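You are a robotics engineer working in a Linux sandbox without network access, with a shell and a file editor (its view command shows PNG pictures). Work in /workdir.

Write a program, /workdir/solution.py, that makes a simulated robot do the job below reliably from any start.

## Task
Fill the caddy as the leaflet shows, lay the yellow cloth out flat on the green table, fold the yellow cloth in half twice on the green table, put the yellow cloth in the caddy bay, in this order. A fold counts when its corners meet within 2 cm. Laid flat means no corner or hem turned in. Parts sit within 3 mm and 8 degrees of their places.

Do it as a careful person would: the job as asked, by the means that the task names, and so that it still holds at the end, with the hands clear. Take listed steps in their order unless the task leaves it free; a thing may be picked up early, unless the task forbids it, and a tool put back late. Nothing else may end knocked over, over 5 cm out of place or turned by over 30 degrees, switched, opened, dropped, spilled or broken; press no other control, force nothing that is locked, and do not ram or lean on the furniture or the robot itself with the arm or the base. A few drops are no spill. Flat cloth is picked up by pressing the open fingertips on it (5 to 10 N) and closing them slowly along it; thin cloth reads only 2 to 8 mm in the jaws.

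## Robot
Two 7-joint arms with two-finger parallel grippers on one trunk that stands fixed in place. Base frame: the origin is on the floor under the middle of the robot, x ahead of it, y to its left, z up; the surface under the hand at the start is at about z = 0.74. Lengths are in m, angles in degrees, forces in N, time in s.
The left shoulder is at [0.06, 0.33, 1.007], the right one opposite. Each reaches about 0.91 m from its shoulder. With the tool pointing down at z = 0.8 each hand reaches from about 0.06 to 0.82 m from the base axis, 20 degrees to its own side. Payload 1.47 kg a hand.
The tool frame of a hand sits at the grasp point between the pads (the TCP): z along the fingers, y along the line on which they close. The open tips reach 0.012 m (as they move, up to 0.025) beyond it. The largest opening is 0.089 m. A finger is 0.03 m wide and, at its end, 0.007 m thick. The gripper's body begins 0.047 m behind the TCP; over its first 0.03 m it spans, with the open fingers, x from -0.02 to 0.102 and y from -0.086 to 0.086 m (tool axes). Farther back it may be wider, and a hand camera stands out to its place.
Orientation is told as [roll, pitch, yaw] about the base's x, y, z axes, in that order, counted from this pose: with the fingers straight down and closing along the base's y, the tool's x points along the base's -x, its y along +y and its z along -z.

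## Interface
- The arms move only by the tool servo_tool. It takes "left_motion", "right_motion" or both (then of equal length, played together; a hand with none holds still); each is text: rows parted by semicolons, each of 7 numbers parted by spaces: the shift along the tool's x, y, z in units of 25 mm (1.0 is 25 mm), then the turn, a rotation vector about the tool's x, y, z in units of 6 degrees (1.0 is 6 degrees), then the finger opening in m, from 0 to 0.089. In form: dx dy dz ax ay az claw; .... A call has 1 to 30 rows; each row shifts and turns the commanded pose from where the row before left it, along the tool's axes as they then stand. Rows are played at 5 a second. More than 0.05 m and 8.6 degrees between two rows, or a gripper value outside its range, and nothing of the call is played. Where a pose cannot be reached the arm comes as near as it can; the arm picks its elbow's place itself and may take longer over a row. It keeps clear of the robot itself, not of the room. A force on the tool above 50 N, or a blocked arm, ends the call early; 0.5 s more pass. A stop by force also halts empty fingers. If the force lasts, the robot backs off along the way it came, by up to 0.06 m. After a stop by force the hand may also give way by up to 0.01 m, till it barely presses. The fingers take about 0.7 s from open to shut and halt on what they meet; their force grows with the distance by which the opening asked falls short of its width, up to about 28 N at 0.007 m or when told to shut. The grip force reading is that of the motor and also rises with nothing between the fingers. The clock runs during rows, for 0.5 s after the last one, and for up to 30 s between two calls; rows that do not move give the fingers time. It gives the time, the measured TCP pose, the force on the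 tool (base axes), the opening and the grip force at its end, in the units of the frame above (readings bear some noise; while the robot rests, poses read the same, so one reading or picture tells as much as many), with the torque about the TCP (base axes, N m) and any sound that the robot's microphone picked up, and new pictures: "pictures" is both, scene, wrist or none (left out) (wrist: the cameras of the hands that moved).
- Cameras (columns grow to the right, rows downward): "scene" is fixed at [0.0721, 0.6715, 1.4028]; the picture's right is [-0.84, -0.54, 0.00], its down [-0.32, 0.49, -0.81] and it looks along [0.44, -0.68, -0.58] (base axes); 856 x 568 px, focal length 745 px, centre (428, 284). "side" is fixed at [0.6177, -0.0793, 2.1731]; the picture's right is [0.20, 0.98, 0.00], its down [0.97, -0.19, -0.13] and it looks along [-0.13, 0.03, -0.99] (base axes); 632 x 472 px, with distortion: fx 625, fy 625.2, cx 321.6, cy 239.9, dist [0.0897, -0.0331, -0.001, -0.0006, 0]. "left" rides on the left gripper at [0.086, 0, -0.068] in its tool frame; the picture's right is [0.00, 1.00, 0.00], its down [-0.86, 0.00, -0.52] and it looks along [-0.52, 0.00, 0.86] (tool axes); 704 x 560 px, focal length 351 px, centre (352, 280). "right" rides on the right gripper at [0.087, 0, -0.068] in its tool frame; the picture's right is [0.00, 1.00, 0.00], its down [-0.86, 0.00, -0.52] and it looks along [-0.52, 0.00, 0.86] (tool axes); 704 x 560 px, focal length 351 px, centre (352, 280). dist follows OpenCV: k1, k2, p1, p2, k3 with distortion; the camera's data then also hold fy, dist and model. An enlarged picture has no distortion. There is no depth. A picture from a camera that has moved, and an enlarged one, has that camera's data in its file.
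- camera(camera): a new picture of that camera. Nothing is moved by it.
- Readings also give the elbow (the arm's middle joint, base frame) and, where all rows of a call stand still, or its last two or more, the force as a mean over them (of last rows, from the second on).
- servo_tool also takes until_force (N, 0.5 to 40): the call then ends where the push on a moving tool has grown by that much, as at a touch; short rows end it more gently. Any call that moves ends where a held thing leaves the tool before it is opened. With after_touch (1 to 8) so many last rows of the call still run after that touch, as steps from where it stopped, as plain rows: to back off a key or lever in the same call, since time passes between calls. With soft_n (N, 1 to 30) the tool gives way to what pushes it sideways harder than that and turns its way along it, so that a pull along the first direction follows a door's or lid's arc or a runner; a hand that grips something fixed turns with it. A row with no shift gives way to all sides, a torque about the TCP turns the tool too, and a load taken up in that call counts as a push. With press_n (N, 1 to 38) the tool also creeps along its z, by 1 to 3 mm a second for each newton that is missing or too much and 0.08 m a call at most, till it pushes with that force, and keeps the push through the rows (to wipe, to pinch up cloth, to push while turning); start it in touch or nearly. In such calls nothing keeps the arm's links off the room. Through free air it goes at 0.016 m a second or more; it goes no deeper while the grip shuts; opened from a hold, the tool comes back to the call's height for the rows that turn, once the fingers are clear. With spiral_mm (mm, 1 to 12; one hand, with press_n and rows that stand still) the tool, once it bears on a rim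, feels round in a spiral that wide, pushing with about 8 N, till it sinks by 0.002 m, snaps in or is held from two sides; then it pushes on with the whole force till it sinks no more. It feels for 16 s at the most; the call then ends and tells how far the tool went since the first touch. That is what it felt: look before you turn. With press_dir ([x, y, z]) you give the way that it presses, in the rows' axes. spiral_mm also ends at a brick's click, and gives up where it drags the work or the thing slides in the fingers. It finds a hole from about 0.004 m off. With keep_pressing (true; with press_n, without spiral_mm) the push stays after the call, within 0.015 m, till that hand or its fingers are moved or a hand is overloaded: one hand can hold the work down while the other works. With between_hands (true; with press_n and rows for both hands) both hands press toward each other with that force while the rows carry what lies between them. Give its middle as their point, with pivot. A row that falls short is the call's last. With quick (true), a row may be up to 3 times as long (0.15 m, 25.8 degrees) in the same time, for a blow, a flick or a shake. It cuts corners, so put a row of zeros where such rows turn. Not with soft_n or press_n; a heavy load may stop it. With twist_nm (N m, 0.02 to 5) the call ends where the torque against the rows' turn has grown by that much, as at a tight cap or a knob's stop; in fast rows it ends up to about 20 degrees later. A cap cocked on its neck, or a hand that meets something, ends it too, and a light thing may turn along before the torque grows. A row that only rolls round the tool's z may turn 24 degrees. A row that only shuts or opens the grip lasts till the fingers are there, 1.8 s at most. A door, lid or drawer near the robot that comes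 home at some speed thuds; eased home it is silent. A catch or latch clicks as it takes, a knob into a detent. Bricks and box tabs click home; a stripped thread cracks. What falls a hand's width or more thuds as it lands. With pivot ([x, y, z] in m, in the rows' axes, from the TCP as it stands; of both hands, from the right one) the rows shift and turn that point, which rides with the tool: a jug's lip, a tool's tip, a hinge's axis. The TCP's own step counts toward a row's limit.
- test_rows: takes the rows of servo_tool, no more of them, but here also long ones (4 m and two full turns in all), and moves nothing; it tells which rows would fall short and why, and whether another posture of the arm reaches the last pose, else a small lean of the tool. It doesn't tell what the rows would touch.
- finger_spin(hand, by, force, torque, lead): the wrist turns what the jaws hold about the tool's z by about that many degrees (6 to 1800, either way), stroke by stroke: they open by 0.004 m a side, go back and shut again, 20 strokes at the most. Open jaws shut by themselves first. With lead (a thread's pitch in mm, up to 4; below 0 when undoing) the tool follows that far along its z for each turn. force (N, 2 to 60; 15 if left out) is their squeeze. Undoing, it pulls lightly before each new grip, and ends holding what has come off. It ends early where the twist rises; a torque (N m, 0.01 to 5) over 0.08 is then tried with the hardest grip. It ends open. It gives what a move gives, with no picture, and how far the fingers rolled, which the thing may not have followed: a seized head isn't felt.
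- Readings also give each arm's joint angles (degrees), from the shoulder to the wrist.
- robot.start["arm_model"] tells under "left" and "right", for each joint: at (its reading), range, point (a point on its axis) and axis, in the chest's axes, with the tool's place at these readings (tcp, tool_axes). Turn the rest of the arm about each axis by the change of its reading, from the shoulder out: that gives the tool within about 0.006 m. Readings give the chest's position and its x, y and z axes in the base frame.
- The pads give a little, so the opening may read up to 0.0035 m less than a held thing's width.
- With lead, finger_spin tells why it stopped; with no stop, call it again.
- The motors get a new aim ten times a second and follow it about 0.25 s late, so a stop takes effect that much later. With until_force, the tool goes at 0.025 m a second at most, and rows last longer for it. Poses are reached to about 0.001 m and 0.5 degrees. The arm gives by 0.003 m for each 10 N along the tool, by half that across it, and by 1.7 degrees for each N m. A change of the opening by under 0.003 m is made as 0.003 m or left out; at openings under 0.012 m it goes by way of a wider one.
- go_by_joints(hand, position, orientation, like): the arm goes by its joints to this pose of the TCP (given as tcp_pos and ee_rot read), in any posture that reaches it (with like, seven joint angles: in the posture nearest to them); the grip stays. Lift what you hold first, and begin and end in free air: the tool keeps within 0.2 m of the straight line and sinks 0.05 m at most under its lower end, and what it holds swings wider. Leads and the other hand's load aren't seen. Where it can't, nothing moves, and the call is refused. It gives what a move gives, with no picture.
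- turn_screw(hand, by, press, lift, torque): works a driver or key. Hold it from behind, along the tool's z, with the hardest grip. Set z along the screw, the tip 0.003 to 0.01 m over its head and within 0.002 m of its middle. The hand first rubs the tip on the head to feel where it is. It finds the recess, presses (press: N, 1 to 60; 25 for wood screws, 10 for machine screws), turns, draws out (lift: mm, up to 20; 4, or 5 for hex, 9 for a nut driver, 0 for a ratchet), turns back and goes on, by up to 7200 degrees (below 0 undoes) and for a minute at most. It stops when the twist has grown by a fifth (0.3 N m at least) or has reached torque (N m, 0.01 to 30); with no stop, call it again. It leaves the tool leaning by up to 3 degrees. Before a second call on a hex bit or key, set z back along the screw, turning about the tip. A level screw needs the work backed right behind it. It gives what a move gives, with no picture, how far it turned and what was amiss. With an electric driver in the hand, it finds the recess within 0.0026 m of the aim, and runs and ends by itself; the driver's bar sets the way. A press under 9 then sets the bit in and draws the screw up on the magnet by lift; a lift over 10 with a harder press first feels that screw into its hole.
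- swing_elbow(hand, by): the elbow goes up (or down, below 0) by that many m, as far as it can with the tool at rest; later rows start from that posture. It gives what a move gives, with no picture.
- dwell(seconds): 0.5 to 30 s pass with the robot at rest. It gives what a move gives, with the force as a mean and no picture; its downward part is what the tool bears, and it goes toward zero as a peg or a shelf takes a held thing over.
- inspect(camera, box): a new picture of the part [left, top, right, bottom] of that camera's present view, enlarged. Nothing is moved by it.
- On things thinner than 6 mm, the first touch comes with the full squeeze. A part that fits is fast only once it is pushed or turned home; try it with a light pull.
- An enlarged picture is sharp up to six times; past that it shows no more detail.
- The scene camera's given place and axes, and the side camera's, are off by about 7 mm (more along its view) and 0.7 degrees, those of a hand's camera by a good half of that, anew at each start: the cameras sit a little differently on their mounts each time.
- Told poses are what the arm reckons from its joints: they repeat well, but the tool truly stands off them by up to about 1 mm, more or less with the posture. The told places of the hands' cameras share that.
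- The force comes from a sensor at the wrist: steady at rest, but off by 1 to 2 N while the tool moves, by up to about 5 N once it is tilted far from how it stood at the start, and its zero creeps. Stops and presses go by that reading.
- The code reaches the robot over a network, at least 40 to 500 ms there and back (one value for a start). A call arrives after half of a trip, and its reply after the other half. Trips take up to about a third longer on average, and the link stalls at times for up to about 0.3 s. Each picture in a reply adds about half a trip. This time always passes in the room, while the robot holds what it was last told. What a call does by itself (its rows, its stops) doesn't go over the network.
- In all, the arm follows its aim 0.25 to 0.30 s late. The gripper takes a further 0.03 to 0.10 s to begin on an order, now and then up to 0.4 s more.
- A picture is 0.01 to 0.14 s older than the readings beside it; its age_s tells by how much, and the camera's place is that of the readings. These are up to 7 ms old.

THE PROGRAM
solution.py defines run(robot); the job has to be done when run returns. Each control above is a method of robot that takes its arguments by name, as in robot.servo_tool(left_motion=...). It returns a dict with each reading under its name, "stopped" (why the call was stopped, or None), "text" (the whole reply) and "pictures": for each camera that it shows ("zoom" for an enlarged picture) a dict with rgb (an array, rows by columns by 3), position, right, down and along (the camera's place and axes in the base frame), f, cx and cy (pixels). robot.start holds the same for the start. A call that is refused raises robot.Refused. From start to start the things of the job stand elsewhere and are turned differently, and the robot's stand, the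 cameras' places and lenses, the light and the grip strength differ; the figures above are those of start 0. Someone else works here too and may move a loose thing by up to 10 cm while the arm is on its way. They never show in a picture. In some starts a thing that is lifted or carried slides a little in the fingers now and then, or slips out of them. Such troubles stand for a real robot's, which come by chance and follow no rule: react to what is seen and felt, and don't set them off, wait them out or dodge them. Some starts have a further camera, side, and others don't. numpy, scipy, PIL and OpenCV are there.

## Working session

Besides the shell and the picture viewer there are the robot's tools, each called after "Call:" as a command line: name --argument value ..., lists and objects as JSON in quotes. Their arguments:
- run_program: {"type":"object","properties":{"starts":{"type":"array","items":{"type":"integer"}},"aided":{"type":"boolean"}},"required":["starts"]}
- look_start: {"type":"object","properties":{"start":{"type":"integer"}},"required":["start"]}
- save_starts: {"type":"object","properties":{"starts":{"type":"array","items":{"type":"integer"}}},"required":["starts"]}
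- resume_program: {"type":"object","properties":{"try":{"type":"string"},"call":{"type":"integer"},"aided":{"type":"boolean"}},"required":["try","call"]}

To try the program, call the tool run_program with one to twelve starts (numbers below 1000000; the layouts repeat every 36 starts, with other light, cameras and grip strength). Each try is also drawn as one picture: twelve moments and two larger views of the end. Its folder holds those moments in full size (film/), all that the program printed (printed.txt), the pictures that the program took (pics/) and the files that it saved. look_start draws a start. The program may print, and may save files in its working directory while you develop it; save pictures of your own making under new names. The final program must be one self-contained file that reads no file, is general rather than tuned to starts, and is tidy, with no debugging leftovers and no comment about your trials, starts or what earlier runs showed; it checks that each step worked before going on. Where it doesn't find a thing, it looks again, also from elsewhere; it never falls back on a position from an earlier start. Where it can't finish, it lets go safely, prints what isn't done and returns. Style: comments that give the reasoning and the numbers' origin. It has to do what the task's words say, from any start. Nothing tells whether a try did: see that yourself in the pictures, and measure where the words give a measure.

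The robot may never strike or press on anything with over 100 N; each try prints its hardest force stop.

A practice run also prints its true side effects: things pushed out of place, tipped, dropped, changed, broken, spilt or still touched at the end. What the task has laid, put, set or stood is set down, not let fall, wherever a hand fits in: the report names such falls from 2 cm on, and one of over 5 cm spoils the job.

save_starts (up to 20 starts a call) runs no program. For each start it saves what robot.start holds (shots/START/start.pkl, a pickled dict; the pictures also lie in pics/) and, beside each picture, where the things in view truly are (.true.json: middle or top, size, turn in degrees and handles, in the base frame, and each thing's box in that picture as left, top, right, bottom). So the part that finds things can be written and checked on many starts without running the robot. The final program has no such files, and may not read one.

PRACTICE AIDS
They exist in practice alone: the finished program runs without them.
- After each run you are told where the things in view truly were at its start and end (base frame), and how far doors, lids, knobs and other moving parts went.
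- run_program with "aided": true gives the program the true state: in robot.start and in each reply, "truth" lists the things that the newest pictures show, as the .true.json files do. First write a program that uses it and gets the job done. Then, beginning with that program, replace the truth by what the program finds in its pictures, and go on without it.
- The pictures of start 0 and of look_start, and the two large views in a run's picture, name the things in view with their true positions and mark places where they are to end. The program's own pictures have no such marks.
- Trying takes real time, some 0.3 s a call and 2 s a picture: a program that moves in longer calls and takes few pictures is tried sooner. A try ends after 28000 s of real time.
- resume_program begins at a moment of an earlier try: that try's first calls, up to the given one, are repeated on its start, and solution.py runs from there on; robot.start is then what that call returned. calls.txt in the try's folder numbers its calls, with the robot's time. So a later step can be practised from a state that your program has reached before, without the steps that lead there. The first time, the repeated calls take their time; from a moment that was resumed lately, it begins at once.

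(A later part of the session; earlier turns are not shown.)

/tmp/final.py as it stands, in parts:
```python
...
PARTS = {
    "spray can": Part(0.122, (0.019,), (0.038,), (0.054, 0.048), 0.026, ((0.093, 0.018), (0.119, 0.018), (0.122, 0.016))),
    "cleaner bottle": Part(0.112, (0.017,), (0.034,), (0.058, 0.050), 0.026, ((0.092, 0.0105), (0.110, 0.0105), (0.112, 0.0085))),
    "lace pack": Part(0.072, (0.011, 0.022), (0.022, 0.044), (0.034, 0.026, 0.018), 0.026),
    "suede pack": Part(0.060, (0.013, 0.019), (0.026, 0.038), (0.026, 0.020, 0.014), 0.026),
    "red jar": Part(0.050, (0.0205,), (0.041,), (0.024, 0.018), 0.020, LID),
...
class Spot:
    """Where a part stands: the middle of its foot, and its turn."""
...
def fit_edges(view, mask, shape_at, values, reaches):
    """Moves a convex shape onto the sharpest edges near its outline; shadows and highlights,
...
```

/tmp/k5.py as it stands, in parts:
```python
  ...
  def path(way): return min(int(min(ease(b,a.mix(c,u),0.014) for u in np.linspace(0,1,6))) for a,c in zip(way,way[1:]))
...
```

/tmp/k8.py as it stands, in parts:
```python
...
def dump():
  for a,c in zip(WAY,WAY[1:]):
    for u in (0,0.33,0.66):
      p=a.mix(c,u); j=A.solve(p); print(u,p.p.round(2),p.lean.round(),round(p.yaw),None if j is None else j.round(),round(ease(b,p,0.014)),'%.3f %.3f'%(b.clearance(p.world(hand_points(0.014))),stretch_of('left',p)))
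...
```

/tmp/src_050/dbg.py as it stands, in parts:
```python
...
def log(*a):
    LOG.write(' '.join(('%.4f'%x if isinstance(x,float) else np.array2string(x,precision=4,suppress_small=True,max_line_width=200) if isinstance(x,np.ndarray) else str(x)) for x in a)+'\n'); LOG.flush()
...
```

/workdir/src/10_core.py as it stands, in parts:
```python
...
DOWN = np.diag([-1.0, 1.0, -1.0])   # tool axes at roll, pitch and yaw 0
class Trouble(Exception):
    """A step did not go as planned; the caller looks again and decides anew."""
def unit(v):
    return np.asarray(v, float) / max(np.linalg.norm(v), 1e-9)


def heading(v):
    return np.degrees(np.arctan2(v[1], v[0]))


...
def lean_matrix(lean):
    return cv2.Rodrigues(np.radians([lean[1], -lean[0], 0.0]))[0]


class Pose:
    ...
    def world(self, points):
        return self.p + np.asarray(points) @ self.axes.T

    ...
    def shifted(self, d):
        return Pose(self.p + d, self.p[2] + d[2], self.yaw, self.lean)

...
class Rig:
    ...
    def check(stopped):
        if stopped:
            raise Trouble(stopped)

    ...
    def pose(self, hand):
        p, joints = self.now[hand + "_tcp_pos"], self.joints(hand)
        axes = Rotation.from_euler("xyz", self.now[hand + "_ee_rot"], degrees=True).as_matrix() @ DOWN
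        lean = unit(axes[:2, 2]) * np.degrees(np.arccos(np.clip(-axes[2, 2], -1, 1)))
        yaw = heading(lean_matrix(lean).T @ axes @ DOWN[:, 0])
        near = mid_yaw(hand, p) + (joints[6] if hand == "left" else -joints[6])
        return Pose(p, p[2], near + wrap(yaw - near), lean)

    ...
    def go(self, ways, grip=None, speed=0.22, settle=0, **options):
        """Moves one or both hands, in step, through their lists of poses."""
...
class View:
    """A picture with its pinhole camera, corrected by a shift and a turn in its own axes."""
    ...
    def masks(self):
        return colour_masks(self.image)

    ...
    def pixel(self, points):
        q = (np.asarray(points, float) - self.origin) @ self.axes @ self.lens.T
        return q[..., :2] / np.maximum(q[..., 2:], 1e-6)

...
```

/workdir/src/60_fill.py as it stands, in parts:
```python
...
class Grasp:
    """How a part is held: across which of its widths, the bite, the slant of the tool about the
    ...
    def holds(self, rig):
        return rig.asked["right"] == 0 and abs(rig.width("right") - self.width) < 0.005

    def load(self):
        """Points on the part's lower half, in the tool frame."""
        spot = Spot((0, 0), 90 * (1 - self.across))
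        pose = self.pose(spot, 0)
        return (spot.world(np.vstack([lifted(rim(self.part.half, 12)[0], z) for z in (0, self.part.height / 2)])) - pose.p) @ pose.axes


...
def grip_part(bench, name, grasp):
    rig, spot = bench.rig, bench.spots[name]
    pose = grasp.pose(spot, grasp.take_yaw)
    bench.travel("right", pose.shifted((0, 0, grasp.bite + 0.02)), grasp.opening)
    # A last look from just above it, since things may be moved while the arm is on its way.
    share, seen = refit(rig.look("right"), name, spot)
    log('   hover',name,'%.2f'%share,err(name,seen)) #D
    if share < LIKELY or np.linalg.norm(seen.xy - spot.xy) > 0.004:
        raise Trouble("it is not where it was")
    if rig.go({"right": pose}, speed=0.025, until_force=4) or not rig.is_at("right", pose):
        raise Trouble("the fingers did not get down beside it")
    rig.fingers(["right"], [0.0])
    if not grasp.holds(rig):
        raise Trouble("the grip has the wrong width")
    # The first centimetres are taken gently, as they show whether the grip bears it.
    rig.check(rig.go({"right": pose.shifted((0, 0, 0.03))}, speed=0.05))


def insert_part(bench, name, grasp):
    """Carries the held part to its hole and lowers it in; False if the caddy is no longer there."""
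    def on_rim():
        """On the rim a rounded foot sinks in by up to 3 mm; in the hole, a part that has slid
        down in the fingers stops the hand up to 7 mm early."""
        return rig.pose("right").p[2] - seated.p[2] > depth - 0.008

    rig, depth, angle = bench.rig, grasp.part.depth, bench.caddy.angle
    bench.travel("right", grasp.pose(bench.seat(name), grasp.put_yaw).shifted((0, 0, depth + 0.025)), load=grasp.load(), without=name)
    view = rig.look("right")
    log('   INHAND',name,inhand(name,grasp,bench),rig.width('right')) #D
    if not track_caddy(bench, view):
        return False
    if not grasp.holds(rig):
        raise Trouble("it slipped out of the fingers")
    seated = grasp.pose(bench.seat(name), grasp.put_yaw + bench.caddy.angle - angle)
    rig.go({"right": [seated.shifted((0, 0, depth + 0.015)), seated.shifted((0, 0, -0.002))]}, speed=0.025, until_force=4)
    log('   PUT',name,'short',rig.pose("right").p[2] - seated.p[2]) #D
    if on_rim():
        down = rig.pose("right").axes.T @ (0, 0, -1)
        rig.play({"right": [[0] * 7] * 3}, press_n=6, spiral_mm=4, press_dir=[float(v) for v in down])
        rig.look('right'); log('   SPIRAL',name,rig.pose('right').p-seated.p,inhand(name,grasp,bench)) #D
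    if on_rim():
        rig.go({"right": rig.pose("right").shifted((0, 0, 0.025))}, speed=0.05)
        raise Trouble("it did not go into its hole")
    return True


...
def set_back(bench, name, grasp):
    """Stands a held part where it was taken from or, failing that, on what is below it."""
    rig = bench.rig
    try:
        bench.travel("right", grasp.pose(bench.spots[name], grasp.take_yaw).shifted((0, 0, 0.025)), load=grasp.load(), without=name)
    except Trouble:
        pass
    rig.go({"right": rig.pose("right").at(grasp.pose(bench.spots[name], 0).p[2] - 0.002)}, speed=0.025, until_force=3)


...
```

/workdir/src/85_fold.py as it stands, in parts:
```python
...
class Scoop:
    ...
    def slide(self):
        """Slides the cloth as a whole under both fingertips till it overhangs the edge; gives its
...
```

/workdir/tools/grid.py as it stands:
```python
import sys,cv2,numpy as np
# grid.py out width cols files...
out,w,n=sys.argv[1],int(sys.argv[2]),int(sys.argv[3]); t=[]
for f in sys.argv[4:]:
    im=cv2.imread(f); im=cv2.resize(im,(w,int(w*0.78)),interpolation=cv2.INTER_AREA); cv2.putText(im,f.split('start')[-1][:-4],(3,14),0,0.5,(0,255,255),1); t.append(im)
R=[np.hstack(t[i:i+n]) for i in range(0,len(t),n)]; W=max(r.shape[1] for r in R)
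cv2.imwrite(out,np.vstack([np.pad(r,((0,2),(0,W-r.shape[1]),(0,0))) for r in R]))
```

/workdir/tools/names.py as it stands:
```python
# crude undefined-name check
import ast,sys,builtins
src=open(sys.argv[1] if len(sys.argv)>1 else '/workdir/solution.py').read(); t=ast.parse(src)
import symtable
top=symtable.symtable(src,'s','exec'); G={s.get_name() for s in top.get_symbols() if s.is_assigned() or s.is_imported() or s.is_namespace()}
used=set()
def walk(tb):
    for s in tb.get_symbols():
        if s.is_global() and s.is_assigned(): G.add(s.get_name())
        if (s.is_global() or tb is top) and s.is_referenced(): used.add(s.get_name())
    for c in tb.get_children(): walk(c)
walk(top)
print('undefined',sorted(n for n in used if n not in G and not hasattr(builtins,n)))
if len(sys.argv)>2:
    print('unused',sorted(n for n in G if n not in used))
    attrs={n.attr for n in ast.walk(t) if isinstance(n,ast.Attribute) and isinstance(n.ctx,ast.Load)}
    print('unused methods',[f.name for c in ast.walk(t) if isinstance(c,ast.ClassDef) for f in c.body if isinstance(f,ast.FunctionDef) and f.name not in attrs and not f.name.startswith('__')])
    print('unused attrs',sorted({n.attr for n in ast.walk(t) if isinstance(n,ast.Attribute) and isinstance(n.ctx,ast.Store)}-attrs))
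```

```bash
cd /workdir && cat runs/051_start39/pics/074_right.json | head -c 600; echo; cat tools/build.sh tools/final.sh; sed -n 1,35p src/dbg.py; cat src/20_see.py; grep -c INHAND runs/*/log.txt | grep -v ":0" | tr '\n' ' '
```

```text
{"position": [0.6533, 0.1418, 0.976], "right": [1.0, -0.0037, 0.0033], "down": [-0.0046, -0.9332, 0.3593], "along": [0.0017, -0.3593, -0.9332], "f": 350.7, "cx": 352.0, "cy": 280.0, "age_s": 0.083}
#!/bin/bash
cd /workdir; cat src/[1-8]*.py src/dbg.py src/layouts.py $1 > solution.py; python3 -c "import ast;ast.parse(open('solution.py').read())"
#!/bin/bash
cd /workdir; cat src/[1-8]*.py | grep -v '#D$' > $1; python3 tools/names.py $1 x

# ---- debugging layer
import os, json
LOG=open('log.txt','w')
def log(*a):
    LOG.write(' '.join(('%.4f'%x if isinstance(x,float) else np.array2string(x,precision=4,suppress_small=True,max_line_width=200) if isinstance(x,np.ndarray) else str(x)) for x in a)+'\n'); LOG.flush()
class Spy:
    def __init__(s,robot): s.r=robot; s.start=robot.start; s.Refused=robot.Refused; s.n=0; s.truth={}; s.clock=0; s.limit=1e9; s.take(robot.start)
    def take(s,r):
        for t in r.get('truth',[]): s.truth[t['name']]=t
        s.clock=r.get('clock',s.clock)
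    def __getattr__(s,name):
        f=getattr(s.r,name)
        def g(**k):
            if s.clock>s.limit: raise TimeoutError()
            r=f(**k); s.n+=1; s.take(r)
            hs=[h for h in('left','right') if h+'_motion' in k or k.get('hand')==h]
            o=' '.join('%s=%s'%(a,b) for a,b in k.items() if not a.endswith('_motion'))
            if name!='test_rows':
                log('  #%d %.1f %s %s'%(s.n,s.clock,name[:6],o),*['%s n%d p%s r%s F%s w%.4f g%.0f j7=%.0f e%s'%(h[0],k.get(h+'_motion','').count(';')+1,r[h+'_tcp_pos'],r[h+'_ee_rot'],r[h+'_contact_force'],r[h+'_grip_width'],r[h+'_grasp_force'],r[h+'_joint angles'][6],np.round(r[h+'_elbow'],2)) for h in hs if h+'_tcp_pos' in r],*(['STOP',r['stopped']] if r.get('stopped') else []),
                    *[l for l in r['text'].split('\n') if ('short' in l or 'sound' in l or 'heard' in l) and name=='servo_tool'])
            return r
        return g
SPY=None
def cloth_truth():
    c=SPY.truth.get('yellow cloth') if SPY else None
    return (np.array(c['own_corners']),c['lies_open']) if c else (None,None)
NS=[0]
def save(name,img):
    NS[0]+=1; cv2.imwrite('d%02d_%s.jpg'%(NS[0],name),np.ascontiguousarray(img[...,::-1]))
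TN={'black jar':'black cream jar','brown jar':'brown cream jar','red jar':'red cream jar','dauber':'round dauber','cleaner bottle':'small cleaner bottle','spray can':'proofing spray can','suede pack':'suede rubber pack','lace pack':'lace pack'}
def err(name,p):
    t=SPY.truth.get(TN[name])
    if not t: return '%.4f,%.4f'%tuple(p.xy)
    return '(%.1f,%.1f%s)'%(*(1000*(p.xy-t['centre'][:2])),',%.1f'%wrap(p.angle+90-t['yaw'],180) if PARTS[name].box else '')


# ---------------------------------------------------------------- colours

# Measured on the things' tops in white-balanced pictures. A highlight makes a colour paler but
# keeps its hue, which stayed within 3 degrees (5 on the lace pack) in every light.
# For each: the hue, the hues allowed to each side, and the least and the most saturation.
COLOURS = {
    "red jar": (2, 8, 0.2, 1), "brown jar": (20, 6, 0.12, 0.7), "suede pack": (30, 6, 0.45, 1),
    "dauber": (37, 7, 0.2, 0.6), "table": (115, 45, 0.06, 0.25), "cleaner bottle": (166, 14, 0.27, 1),
    "spray can": (222, 14, 0.25, 1), "lace pack": (265, 22, 0.15, 1), "cloth": (52, 15, 0.42, 1),
}
TABLE_TINT = np.array([1.0, 1.06, 0.85]) / 2.91     # the green table's share of red, green and blue
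WHITE = np.float32([1.08, 1.0, 0.92])               # paper and highlights, once the table has that tint


def balanced(rgb, blur=0.8):
    """The picture with its colour cast taken out and the table's brightness set to 340
    (summed over red, green and blue); the green table serves as the grey card."""
    image = cv2.GaussianBlur(rgb.astype(np.float32), (0, 0), blur)
    flat = image[::4, ::4].reshape(-1, 3)
    flat = flat[flat[:, 1] > 45]
    share = flat / flat.sum(1, keepdims=True)
    tint, level = TABLE_TINT, 340.0
    for radius in (0.06, 0.04, 0.02):
        near = (np.linalg.norm(share - tint, axis=1) < radius) & (share[:, 1] > share[:, [0, 2]].mean(1) + 0.02)
        if near.sum() > 100:
            tint, level = np.median(share[near], 0), np.median(flat[near].sum(1))
    return image * (TABLE_TINT / tint * 340.0 / level).astype(np.float32)


def colour_masks(image):
    """For each known colour, the pixels that have it."""
    red, green, blue = np.moveaxis(image / WHITE, -1, 0)
    x, y = 2 * red - green - blue, 3 ** 0.5 * (green - blue)
    hue, light = np.degrees(np.arctan2(y, x)), (red + green + blue) / 340
    saturation = np.hypot(x, y) / 2 / (np.maximum(red, np.maximum(green, blue)) + 5)
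    masks = {name: (np.abs(wrap(hue - h)) < span) & (saturation > least) & (saturation < most)
             for name, (h, span, least, most) in COLOURS.items()}
    # The black lid mirrors the lamp (then it is grey) or the table (then it is a dark green).
    grey = (~masks["table"] | (saturation < 0.08) | (light < 0.45)) & (saturation < 0.2)
    masks.update({"black jar": grey & (light < 0.85), "paper": grey & (light > 0.6)})
    return masks


def sample(mask, pixels):
    """The mask at these pixels; NaN outside the picture."""
    column, row = np.moveaxis(np.rint(pixels).astype(int), -1, 0)
    inside = (row >= 0) & (row < mask.shape[0]) & (column >= 0) & (column < mask.shape[1])
    return np.where(inside, mask[row * inside, column * inside], np.nan)
runs/009_start31/log.txt:2 runs/011_start1/log.txt:6 runs/011_start12/log.txt:5 runs/011_start31/log.txt:5 runs/012_start14/log.txt:8 runs/012_start16/log.txt:8 runs/012_start2/log.txt:6 runs/012_start20/log.txt:7 runs/012_start22/log.txt:7 runs/012_start26/log.txt:6 runs/012_start29/log.txt:7 runs/012_start3/log.txt:8 runs/012_start32/log.txt:7 runs/012_start34/log.txt:7 runs/012_start5/log.txt:7 runs/012_start9/log.txt:8 runs/013_start15/log.txt:8 runs/013_start18/log.txt:8 runs/013_start2/log.txt:8 runs/013_start20/log.txt:9 runs/013_start23/log.txt:8 runs/013_start25/log.txt:8 runs/013_start28/log.txt:8 runs/013_start31/log.txt:8 runs/013_start32/log.txt:9 runs/013_start33/log.txt:8 runs/013_start4/log.txt:8 runs/013_start7/log.txt:13 runs/051_start37/log.txt:8 runs/051_start39/log.txt:8 runs/051_start43/log.txt:8 runs/051_start46/log.txt:8 runs/051_start48/log.txt:8 runs/051_start52/log.txt:8 runs/051_start58/log.txt:8 runs/051_start60/log.txt:8 runs/051_start65/log.txt:8 runs/051_start68/log.txt:9 runs/051_start69/log.txt:8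 runs/051_start71/log.txt:8 
```

```bash
cd /workdir && tools/final.sh /tmp/fin.py >/dev/null 2>&1; cat > /tmp/slide.py <<'EOF'
import sys,re,glob,json,pickle
sys.path.insert(0,'/tmp')
from fin import *
from PIL import Image
cases=[]
for lg in sorted(glob.glob('runs/013*/log.txt')+glob.glob('runs/051*/log.txt')):
    d=lg[:-8]; L=open(lg).read().split('\n')
    js=[(f,json.load(open(f))) for f in sorted(glob.glob(d+'/pics/*_right.json'))]
    plan=None; last=None; used=0
    for l in L:
        if l.startswith('PLAN'):
            w=l.split(); plan=(' '.join(w[1:-5]),int(w[-5]),float(w[-4]),float(w[-3]))
        m=re.search(r' r n\d+ p(\[[^]]*\]) r(\[[^]]*\])',l)
        if m: last=(np.array(eval(m[1])),np.array(eval(m[2])))
        if 'INHAND' in l:
            off=[float(x) for x in re.search(r'off\[([^]]*)\]',l)[1].split()]
            axes=Rotation.from_euler('xyz',last[1],degrees=True).as_matrix()@DOWN
            cam=last[0]+axes@(0.087,0,-0.068)
            k=min(range(used,len(js)),key=lambda i:np.linalg.norm(js[i][1]['position']-cam)+1e-5*i)
            if np.linalg.norm(js[k][1]['position']-cam)>0.003: continue
            used=k
            cases.append((js[k][0],js[k][1],plan,last[0],axes,off))
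pickle.dump(cases,open('/tmp/slide.pkl','wb')); print(len(cases))
EOF
python3 /tmp/slide.py
cat > /tmp/slide2.py <<'EOF'
import sys,pickle,time
sys.path.insert(0,'/tmp')
from fin import *
from PIL import Image
res={}
t0=time.time()
for f,j,plan,p,axes,off in pickle.load(open('/tmp/slide.pkl','rb')):
    name,across,bite,slant=plan; part=PARTS[name]
    view=View({**j,'rgb':np.array(Image.open(f[:-4]+'png').convert('RGB'))})
    g=Grasp(part,across,bite,slant)
    lean=unit(axes[:2,2])*np.degrees(np.arccos(np.clip(-axes[2,2],-1,1))); yaw=heading(lean_matrix(lean).T@axes@DOWN[:,0])
    d=p-g.pose(Spot((0,0),0,0),yaw).p
    ang=yaw-90*(1-across)
    fits=[]
    for s in np.arange(0,bite,0.006):
        sh,v=fit_edges(view,view.masks[name],lambda v:Spot(v[:2],ang,v[2]).world(part.shape),d-(0,0,s),(0.004,0.002))
        lat=np.linalg.norm(v[:2]-d[:2])
        fits.append((sh*(lat<0.005),1000*(d[2]-v[2]),1000*lat))
    b=max(fits)
    res.setdefault(name,[]).append((b[0],b[1],off[2],fits[0][0],fits[0][1],f))
print(time.time()-t0)
for n,r in res.items():
    a=np.array([x[:5] for x in r]); e=a[:,1]-a[:,2]
    print(n,len(r),'share',np.percentile(a[:,0],[0,10,50]).round(2),'err',np.percentile(e,[0,10,50,90,100]).round(1))
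    for x in r:
        if abs(x[1]-x[2])>5 or x[2]>3: print('    ',np.round(x[:5],2),x[5])
EOF
python3 /tmp/slide2.py
```

```text
196
29.50248122215271
cleaner bottle 24 share [0.   0.37 0.94] err [-3.8 -2.6  2.6 35.8 39.5]
     [ 1.   -0.44  3.4   1.   -0.44] runs/013_start15/pics/055_right.json
     [  0.37  39.34  -0.2    0.   -10.47] runs/013_start2/pics/053_right.json
     [ 0.98 10.42 -0.5   0.27 -2.71] runs/013_start31/pics/052_right.json
     [ 0.37 35.89 -0.3   0.    5.59] runs/013_start7/pics/049_right.json
     [ 0.37 33.64 -1.4   0.   -8.37] runs/051_start46/pics/055_right.json
     [ 0.   35.64 -0.5   0.   14.04] runs/051_start65/pics/060_right.json
     [  0.98  13.65   3.4    0.   -10.81] runs/051_start68/pics/056_right.json
     [ 0.33  7.14 -0.    0.    0.21] runs/051_start71/pics/055_right.json
spray can 24 share [0.3  0.46 0.69] err [-7.6 -2.6  1.2 12.4 20.9]
     [ 0.3  21.2   0.7   0.   -8.59] runs/013_start2/pics/072_right.json
     [ 0.48 30.42 24.6   0.    8.23] runs/013_start31/pics/071_right.json
     [ 0.45 14.64  1.    0.    8.33] runs/013_start7/pics/068_right.json
     [ 0.43 24.98 32.6   0.    1.61] runs/051_start39/pics/074_right.json
     [ 0.48 21.64  0.7   0.    6.04] runs/051_start46/pics/075_right.json
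     [ 0.9   8.72 -0.8   0.58  2.53] runs/051_start65/pics/080_right.json
     [ 0.97 10.17  0.9   0.57 -1.54] runs/051_start68/pics/075_right.json
suede pack 27 share [0.   0.45 0.8 ] err [-12.4  -3.4   1.5   7.2  19. ]
     [0.83 1.77 4.7  0.83 1.77] runs/013_start15/pics/093_right.json
     [ 0.87 -5.53 -0.4   0.82 -5.25] runs/013_start4/pics/092_right.json
     [ 0.42  6.43 -0.8   0.    0.96] runs/013_start7/pics/089_right.json
     [ 0.57  8.95  1.5   0.53 -0.32] runs/013_start7/pics/163_right.json
     [ 0.57 11.14 23.5   0.53  1.06] runs/013_start7/pics/163_right.json
     [ 0.67 15.52 14.    0.    6.09] runs/051_start48/pics/099_right.json
     [0.72 7.25 0.1  0.67 7.23] runs/051_start65/pics/100_right.json
     [0.47 9.83 3.1  0.   5.5 ] runs/051_start68/pics/098_right.json
     [ 0.   19.74  0.7   0.   -5.95] runs/051_start71/pics/093_right.json
lace pack 26 share [0.   0.17 0.83] err [-4.3 -2.2  2.3 21.2 42. ]
     [ 0.   19.99  0.9   0.   -7.59] runs/013_start2/pics/109_right.json
     [ 0.33 27.92  0.3   0.   -2.46] runs/013_start7/pics/229_right.json
     [0.4  7.41 0.4  0.   3.49] runs/051_start52/pics/116_right.json
     [0.82 1.32 3.2  0.77 1.16] runs/051_start58/pics/131_right.json
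     [ 0.    7.87 -0.    0.    1.86] runs/051_start65/pics/117_right.json
     [ 0.   41.84 -0.2   0.    6.48] runs/051_start68/pics/119_right.json
     [ 0.47 19.52  0.5   0.    7.3 ] runs/051_start68/pics/143_right.json
     [ 0.52 24.1   0.8   0.   -5.89] runs/051_start71/pics/110_right.json
black jar 24 share [0.   0.33 0.65] err [-5.1 -3.5  2.9 12.8 30.4]
     [  0.    29.71  -0.7    0.   -10.11] runs/013_start2/pics/129_right.json
     [ 0.73 10.86  6.1   0.53  4.37] runs/013_start20/pics/137_right.json
     [0.95 6.65 0.2  0.93 6.68] runs/013_start23/pics/126_right.json
     [ 0.87 13.44  0.3   0.82 13.08] runs/013_start31/pics/211_right.json
     [ 0.35 14.39  2.4   0.   10.28] runs/013_start7/pics/249_right.json
     [ 0.57  4.6  -0.4   0.57  4.6 ] runs/051_start43/pics/130_right.json
     [ 0.32 20.24 -0.2   0.    0.68] runs/051_start52/pics/134_right.json
     [ 0.23 10.61 -0.6   0.    7.87] runs/051_start65/pics/215_right.json
     [ 0.82 12.45  1.1   0.47  8.59] runs/051_start68/pics/164_right.json
     [ 0.5  -5.33 -0.2   0.5  -5.33] runs/051_start71/pics/128_right.json
brown jar 24 share [0.23 0.39 0.73] err [-4.9 -3.3  2.3 10.6 22.6]
     [ 0.35  6.12  0.7   0.   -9.72] runs/013_start2/pics/147_right.json
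     [ 0.23 22.09 -0.5   0.   -3.99] runs/013_start31/pics/232_right.json
     [ 0.38 11.22 -0.1   0.    7.81] runs/013_start7/pics/266_right.json
     [ 0.4  17.17  0.8   0.    0.48] runs/051_start52/pics/154_right.json
     [0.73 1.95 3.7  0.73 1.95] runs/051_start58/pics/167_right.json
     [0.68 9.04 0.2  0.67 7.63] runs/051_start65/pics/232_right.json
     [0.8  7.71 0.3  0.8  7.71] runs/051_start68/pics/184_right.json
red jar 23 share [0.42 0.47 0.83] err [-3.2 -1.9  2.9 17.5 23.6]
     [ 0.48 22.32 -0.6   0.    5.44] runs/013_start7/pics/282_right.json
     [ 0.53 24.12  0.5   0.    2.4 ] runs/051_start37/pics/167_right.json
     [ 0.42 19.65  1.    0.    5.8 ] runs/051_start46/pics/165_right.json
     [ 0.55 13.36  0.6   0.   -0.62] runs/051_start52/pics/172_right.json
     [0.88 8.15 0.5  0.85 8.48] runs/051_start65/pics/250_right.json
     [ 0.77 12.08  2.3   0.32  4.69] runs/051_start68/pics/201_right.json
     [ 0.47  7.12 -0.7   0.   -5.46] runs/051_start71/pics/166_right.json
dauber 24 share [0.   0.29 0.57] err [-5.2 -4.6  0.5 21.8 28.2]
     [ 0.   18.66  1.1   0.    5.07] runs/013_start18/pics/190_right.json
     [  0.43  22.03   0.6    0.   -10.36] runs/013_start2/pics/181_right.json
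     [ 0.35 24.17  0.7   0.   -0.54] runs/013_start25/pics/181_right.json
     [ 0.4   5.55 -0.2   0.38  4.84] runs/013_start4/pics/196_right.json
     [ 0.   28.56  0.4   0.    3.09] runs/013_start7/pics/298_right.json
     [ 0.42 23.36  1.4   0.   -1.79] runs/051_start48/pics/188_right.json
     [ 0.42 21.06 -0.4   0.   -4.36] runs/051_start60/pics/202_right.json
     [0.57 5.55 0.1  0.53 6.62] runs/051_start65/pics/266_right.json
     [0.6  6.96 0.5  0.45 9.43] runs/051_start68/pics/218_right.json
     [ 0.67 -5.4  -0.2   0.67 -5.4 ] runs/051_start69/pics/186_right.json
     [ 0.45 17.78  1.3   0.   -6.9 ] runs/051_start71/pics/182_right.json
```

```bash
cd /workdir && cat > /tmp/slide3.py <<'EOF'
import sys,re,glob,json,pickle
sys.path.insert(0,'/tmp')
from fin import *
from PIL import Image
out=[]
for lg in sorted(glob.glob('runs/012*/log.txt')):
    d=lg[:-8]; L=open(lg).read().split('\n')
    js=[(f,json.load(open(f))) for f in sorted(glob.glob(d+'/pics/*_right.json'))]
    used=0; A=None
    def pic():
        global used
        axes=Rotation.from_euler('xyz',last[1],degrees=True).as_matrix()@DOWN
        cam=last[0]+axes@(0.087,0,-0.068)
        k=min(range(used,len(js)),key=lambda i:np.linalg.norm(js[i][1]['position']-cam)+1e-5*i); used=k
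        return View({**js[k][1],'rgb':np.array(Image.open(js[k][0][:-4]+'png').convert('RGB'))}),axes
    for l in L:
        if l.startswith('PLAN'):
            w=l.split(); plan=(' '.join(w[1:-5]),int(w[-5]),float(w[-4]),float(w[-3]))
        m=re.search(r' r n\d+ p(\[[^]]*\]) r(\[[^]]*\])',l)
        if m: last=(np.array(eval(m[1])),np.array(eval(m[2])))
        if l.startswith('   grip '):
            A,axes=pic(); name,across,bite,slant=plan; part=PARTS[name]; g=Grasp(part,across,bite,slant)
            lean=unit(axes[:2,2])*np.degrees(np.arccos(np.clip(-axes[2,2],-1,1))); yaw=heading(lean_matrix(lean).T@axes@DOWN[:,0])
            dd=last[0]-g.pose(Spot((0,0),0,0),yaw).p
            spot=Spot(dd,yaw-90*(1-across),dd[2])
        if 'INHAND' in l and A:
            B,_=pic()
            top=part.shape[part.shape[:,2]>part.height-0.004]
            hull=cv2.fillConvexPoly(np.zeros(A.rgb.shape[:2],np.uint8),cv2.convexHull(A.pixel(spot.world(top)).astype(np.int32)),1)>0
            def chroma(v):
                im=cv2.GaussianBlur(v.rgb.astype(np.float32),(0,0),2)+20
                return np.log(im)
            dl=chroma(A)-chroma(B)
            ch=np.abs(dl).max(2)>0.3
            ch2=np.abs(dl-dl.mean(2,keepdims=True)).max(2)>0.12
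            out.append((name,ch[hull].mean(),ch2[hull].mean()))
            if len(out)%9==0:
                im=np.hstack([A.rgb,B.rgb]).copy(); cv2.drawContours(im,cv2.findContours(hull.astype(np.uint8),0,1)[0],-1,(255,255,0),1)
                cv2.imwrite('/tmp/ab%02d.jpg'%(len(out)//9),im[...,::-1])
            A=None
for n in PARTS: print(n,np.round([o[1] for o in out if o[0]==n],2),np.round([o[2] for o in out if o[0]==n],2))
EOF
python3 /tmp/slide3.py; python3 tools/grid.py v/a.jpg 660 3 /tmp/ab0*.jpg
```

```text
Traceback (most recent call last):
  File "/tmp/slide3.py", line 18, in <module>
    w=l.split(); plan=(' '.join(w[1:-5]),int(w[-5]),float(w[-4]),float(w[-3]))
                                         ~~~^^^^^^^
ValueError: invalid literal for int() with base 10: '0.0140'
[ WARN:0@0.013] global loadsave.cpp:275 findDecoder imread_('/tmp/ab0*.jpg'): can't open/read file: check file path/integrity
Traceback (most recent call last):
  File "/workdir/tools/grid.py", line 5, in <module>
    im=cv2.imread(f); im=cv2.resize(im,(w,int(w*0.78)),interpolation=cv2.INTER_AREA); cv2.putText(im,f.split('start')[-1][:-4],(3,14),0,0.5,(0,255,255),1); t.append(im)
                         ~~~~~~~~~~^^^^^^^^^^^^^^^^^^^^^^^^^^^^^^^^^^^^^^^^^^^^^^^^^
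cv2.error: OpenCV(4.12.0) /io/opencv/modules/imgproc/src/resize.cpp:4208: error: (-215:Assertion failed) !ssize.empty() in function 'resize'
```

View /workdir/v/a.jpg

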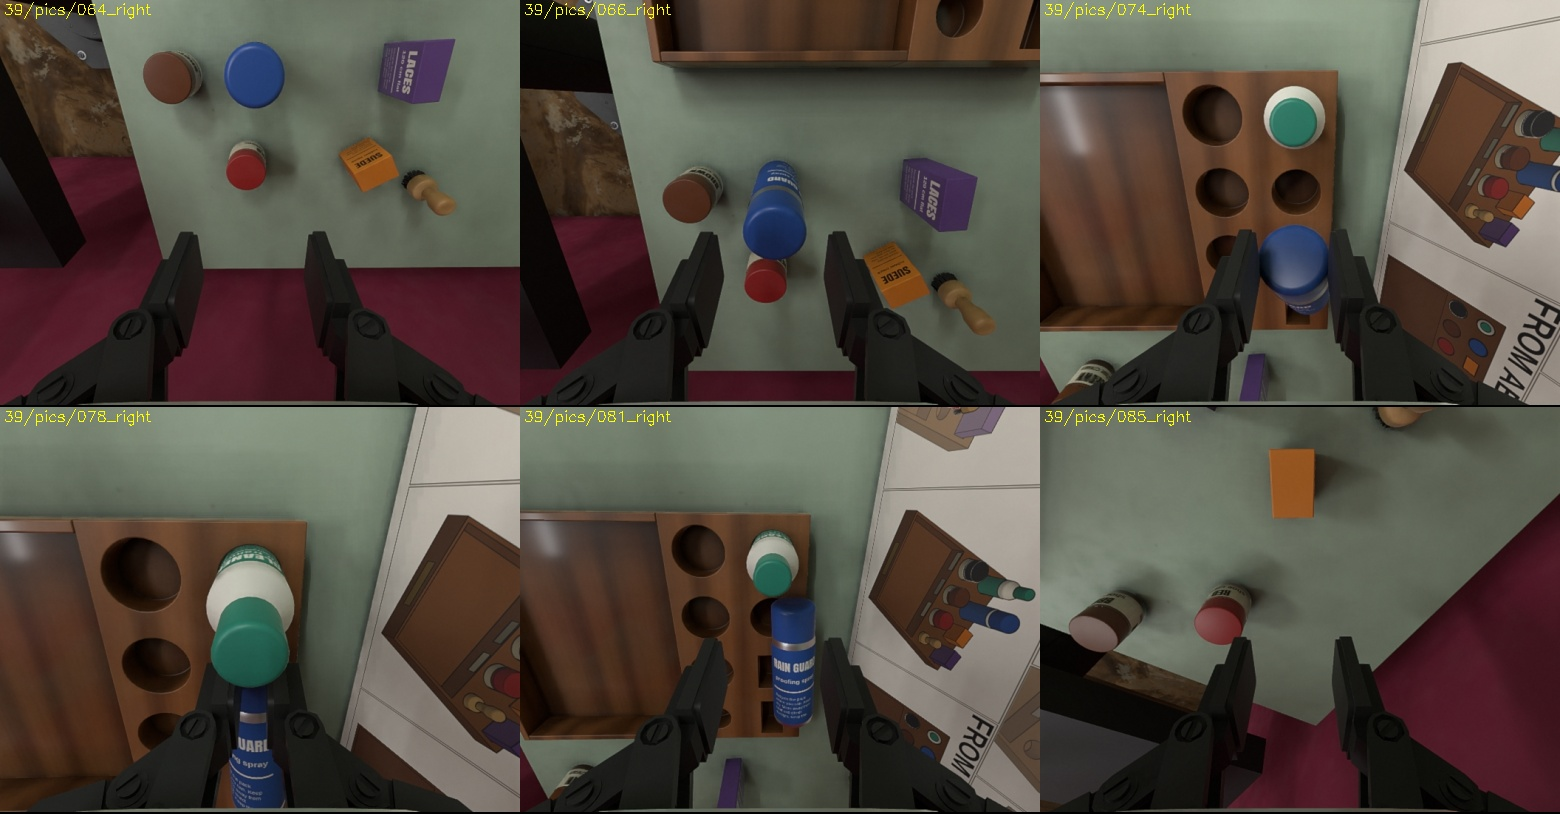

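```bash
cd /workdir && grep -h PLAN runs/012_start22/log.txt | head -3; sed -i "s/w=l.split(); plan=.*/w=l.split(); k=2 if w[1]=='dauber' else 3; plan=(' '.join(w[1:k]),int(w[k]),float(w[k+1]),float(w[k+2]))/" /tmp/slide3.py; python3 /tmp/slide3.py && sed -i 's/int(w\*0.78)/int(w*im.shape[0]\/im.shape[1])/' tools/grid.py && python3 tools/grid.py v/a.jpg 660 3 /tmp/ab0*.jpg
```

```text
PLAN cleaner bottle 0.0140 0.0580 10 -130.0000 -130.0064
PLAN spray can 0.0125 0.0420 20 -160.0000 -140.0064
PLAN suede pack 0.0128 0.0260 0 -97.4231 -270.0064Traceback (most recent call last):
  File "/tmp/slide3.py", line 18, in <module>
    w=l.split(); k=2 if w[1]=='dauber' else 3; plan=(' '.join(w[1:k]),int(w[k]),float(w[k+1]),float(w[k+2]))
                                                                      ~~~^^^^^^
ValueError: invalid literal for int() with base 10: '0.0140'
```

```bash
cd /workdir && sed -i "s/int(w\[k\])/0/" /tmp/slide3.py; python3 /tmp/slide3.py && sed -i 's/int(w\*0.78)/int(w*im.shape[0]\/im.shape[1])/' tools/grid.py && python3 tools/grid.py v/a.jpg 600 3 /tmp/ab0*.jpg
```

```text
spray can [0.37 0.18 0.52 0.26 0.18 0.09 0.45 0.05 0.23 0.31 0.15] [0.1  0.01 0.14 0.19 0.01 0.   0.05 0.03 0.07 0.03 0.01]
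cleaner bottle [0.34 0.18 0.06 0.51 0.15 0.52 0.82 0.48 0.44 0.12 0.55 0.58] [0.   0.15 0.   0.12 0.22 0.17 0.06 0.19 0.33 0.02 0.37 0.55]
lace pack [0.11 0.38 0.52 0.72 0.83 0.38 0.7  0.26 0.07 0.69 0.12 0.81] [0.06 0.   0.05 0.03 0.03 0.1  0.   0.21 0.   0.03 0.   0.04]
suede pack [0.26 0.55 0.44 0.88 0.21 0.13 0.82 0.4  0.47 0.78] [0.08 0.35 0.16 0.82 0.12 0.06 0.57 0.18 0.21 0.27]
red jar [0.21 0.01 0.01 0.07 0.83 0.01 0.05 0.11 0.07 0.08 0.26] [0.15 0.02 0.   0.02 0.05 0.03 0.   0.11 0.09 0.04 0.07]
brown jar [0.76 0.8  0.57 0.58 0.39 0.09 0.75 0.56 0.64] [0.79 0.79 0.65 0.68 0.3  0.09 0.77 0.58 0.68]
black jar [0.56 0.39 0.09 0.5  0.47 0.51 0.82 0.38 0.36 0.49 0.47 0.51] [0.03 0.   0.01 0.03 0.02 0.01 0.   0.24 0.09 0.03 0.   0.01]
dauber [0.   0.   0.01 0.01 0.55 0.02 0.04 0.   0.  ] [0.   0.   0.   0.   0.   0.01 0.   0.   0.  ]
```

View /workdir/v/a.jpg

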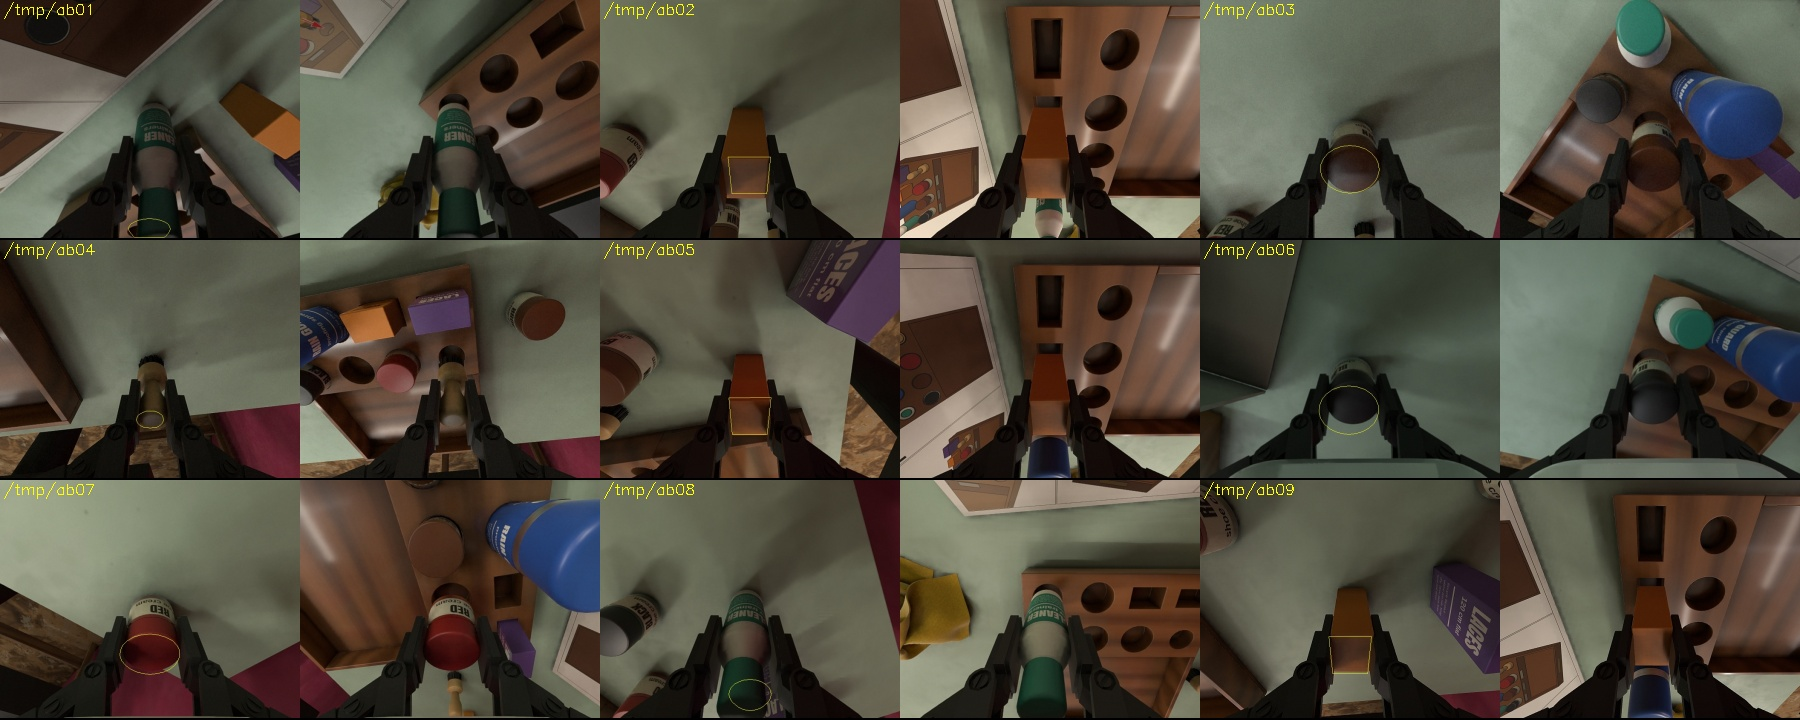

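```bash
cd /workdir && python3 - <<'EOF'
import re
p='src/60_fill.py'; s=open(p).read()
s=s.replace('''    # The first centimetres are taken gently, as they show whether the grip bears it.
    rig.check(rig.go({"right": pose.shifted((0, 0, 0.03))}, speed=0.05))
''','''    # The first centimetres are taken gently, as they show whether the grip bears it. A part that
    # hangs too low after them would strike the caddy; feeling for the table tells that.
    rig.check(rig.go({"right": pose.shifted((0, 0, 0.03))}, speed=0.05))
    if rig.go({"right": pose.shifted((0, 0, 0.007))}, speed=0.025, until_force=3) or not grasp.holds(rig):
        raise Trouble("it slid in the fingers")
''')
s=s.replace('''    def on_rim():
        """On the rim a rounded foot sinks in by up to 3 mm; in the hole, a part that has slid
        down in the fingers stops the hand up to 7 mm early."""
        return rig.pose("right").p[2] - seated.p[2] > depth - 0.008
''','''    def above_rim():
        return rig.pose("right").p[2] - seated.p[2] - depth
''')
s=s.replace('''    if on_rim():
        down =''','''    # On the rim a rounded foot sinks in by up to 3 mm; a part that has slid a little in the
    # fingers stops the hand up to 7 mm early.
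    if abs(above_rim()) < 0.008:
        down =''')
s=s.replace('''    if on_rim():
        rig.go({"right": rig.pose("right").shifted((0, 0, 0.025))}, speed=0.05)''','''    if above_rim() > -0.008:
        rig.go({"right": rig.pose("right").shifted((0, 0, 0.03))}, speed=0.05)''')
s=s.replace('''grasp.take_yaw).shifted((0, 0, 0.025)), load=grasp.load(), without=name)
    except Trouble:''','''grasp.take_yaw).shifted((0, 0, 0.04)), load=grasp.load(), without=name)
    except Trouble:''')
open(p,'w').write(s)
EOF
for s in 37 52 68 60 65 58; do echo "== $s"; cat runs/051_start$s/printed.txt | cut -c1-900; done
```

```text
== 37
V1 filled 277 21 45 89 s92 s93 s96 38 71 97 s98 i98 F1 3/8 (6) w2.7 F2 8 (6) M0 t-0.6 w4.9 BAY 12 (9) M7 t-0.9 [] DONE 920
== 52
V0 filled 271 22 33 48 48 83 s83 92 s94 s95 91 s93 s93 89 s97 s98 i98 97 time
== 68
V0 filled 341 21 49 55 85 s98 86 s98 91 s97 91 s93 s94 98 s99 i99 time
== 60
V0 ! black jar it is not where it was ! black jar it is not where it was filled 250 21 41 62 98 s99 i99 F1 2/5 (4) w10.9 w3.1 F2 23 (17) M14 t1.4 !! of the second fold do not meet 27 52 82 s82 98 s99 99 s100 i99 F1 18/26 (25) !!  of the first fold do not meet 52 50 51 87 time
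== 65
V1 ! black jar it was not found ! black jar it was not found ! black jar it was not found ! black jar it was not found filled 310 23 29 36 47 89 s96 s96 97 s97 i99 F1 6/9 (9) w2.9 F2 17 (13) M14 t0.3 w4.8 BAY 26 (24) M22 t-0.4 !! ers have come apart in the bay 26 50 79 s80 97 s99 time
== 58
V0 ! suede pack stopped in row 4 (right hand): the held thing left the tool; the commanded pose is now the measured one filled 236 21 44 60 98 i100 F1 2/3 (3) w2.4 F2 18 (11) M0 t-0.3 w4.3 BAY 27 (17) M14 t0.0 [] DONE 622
```

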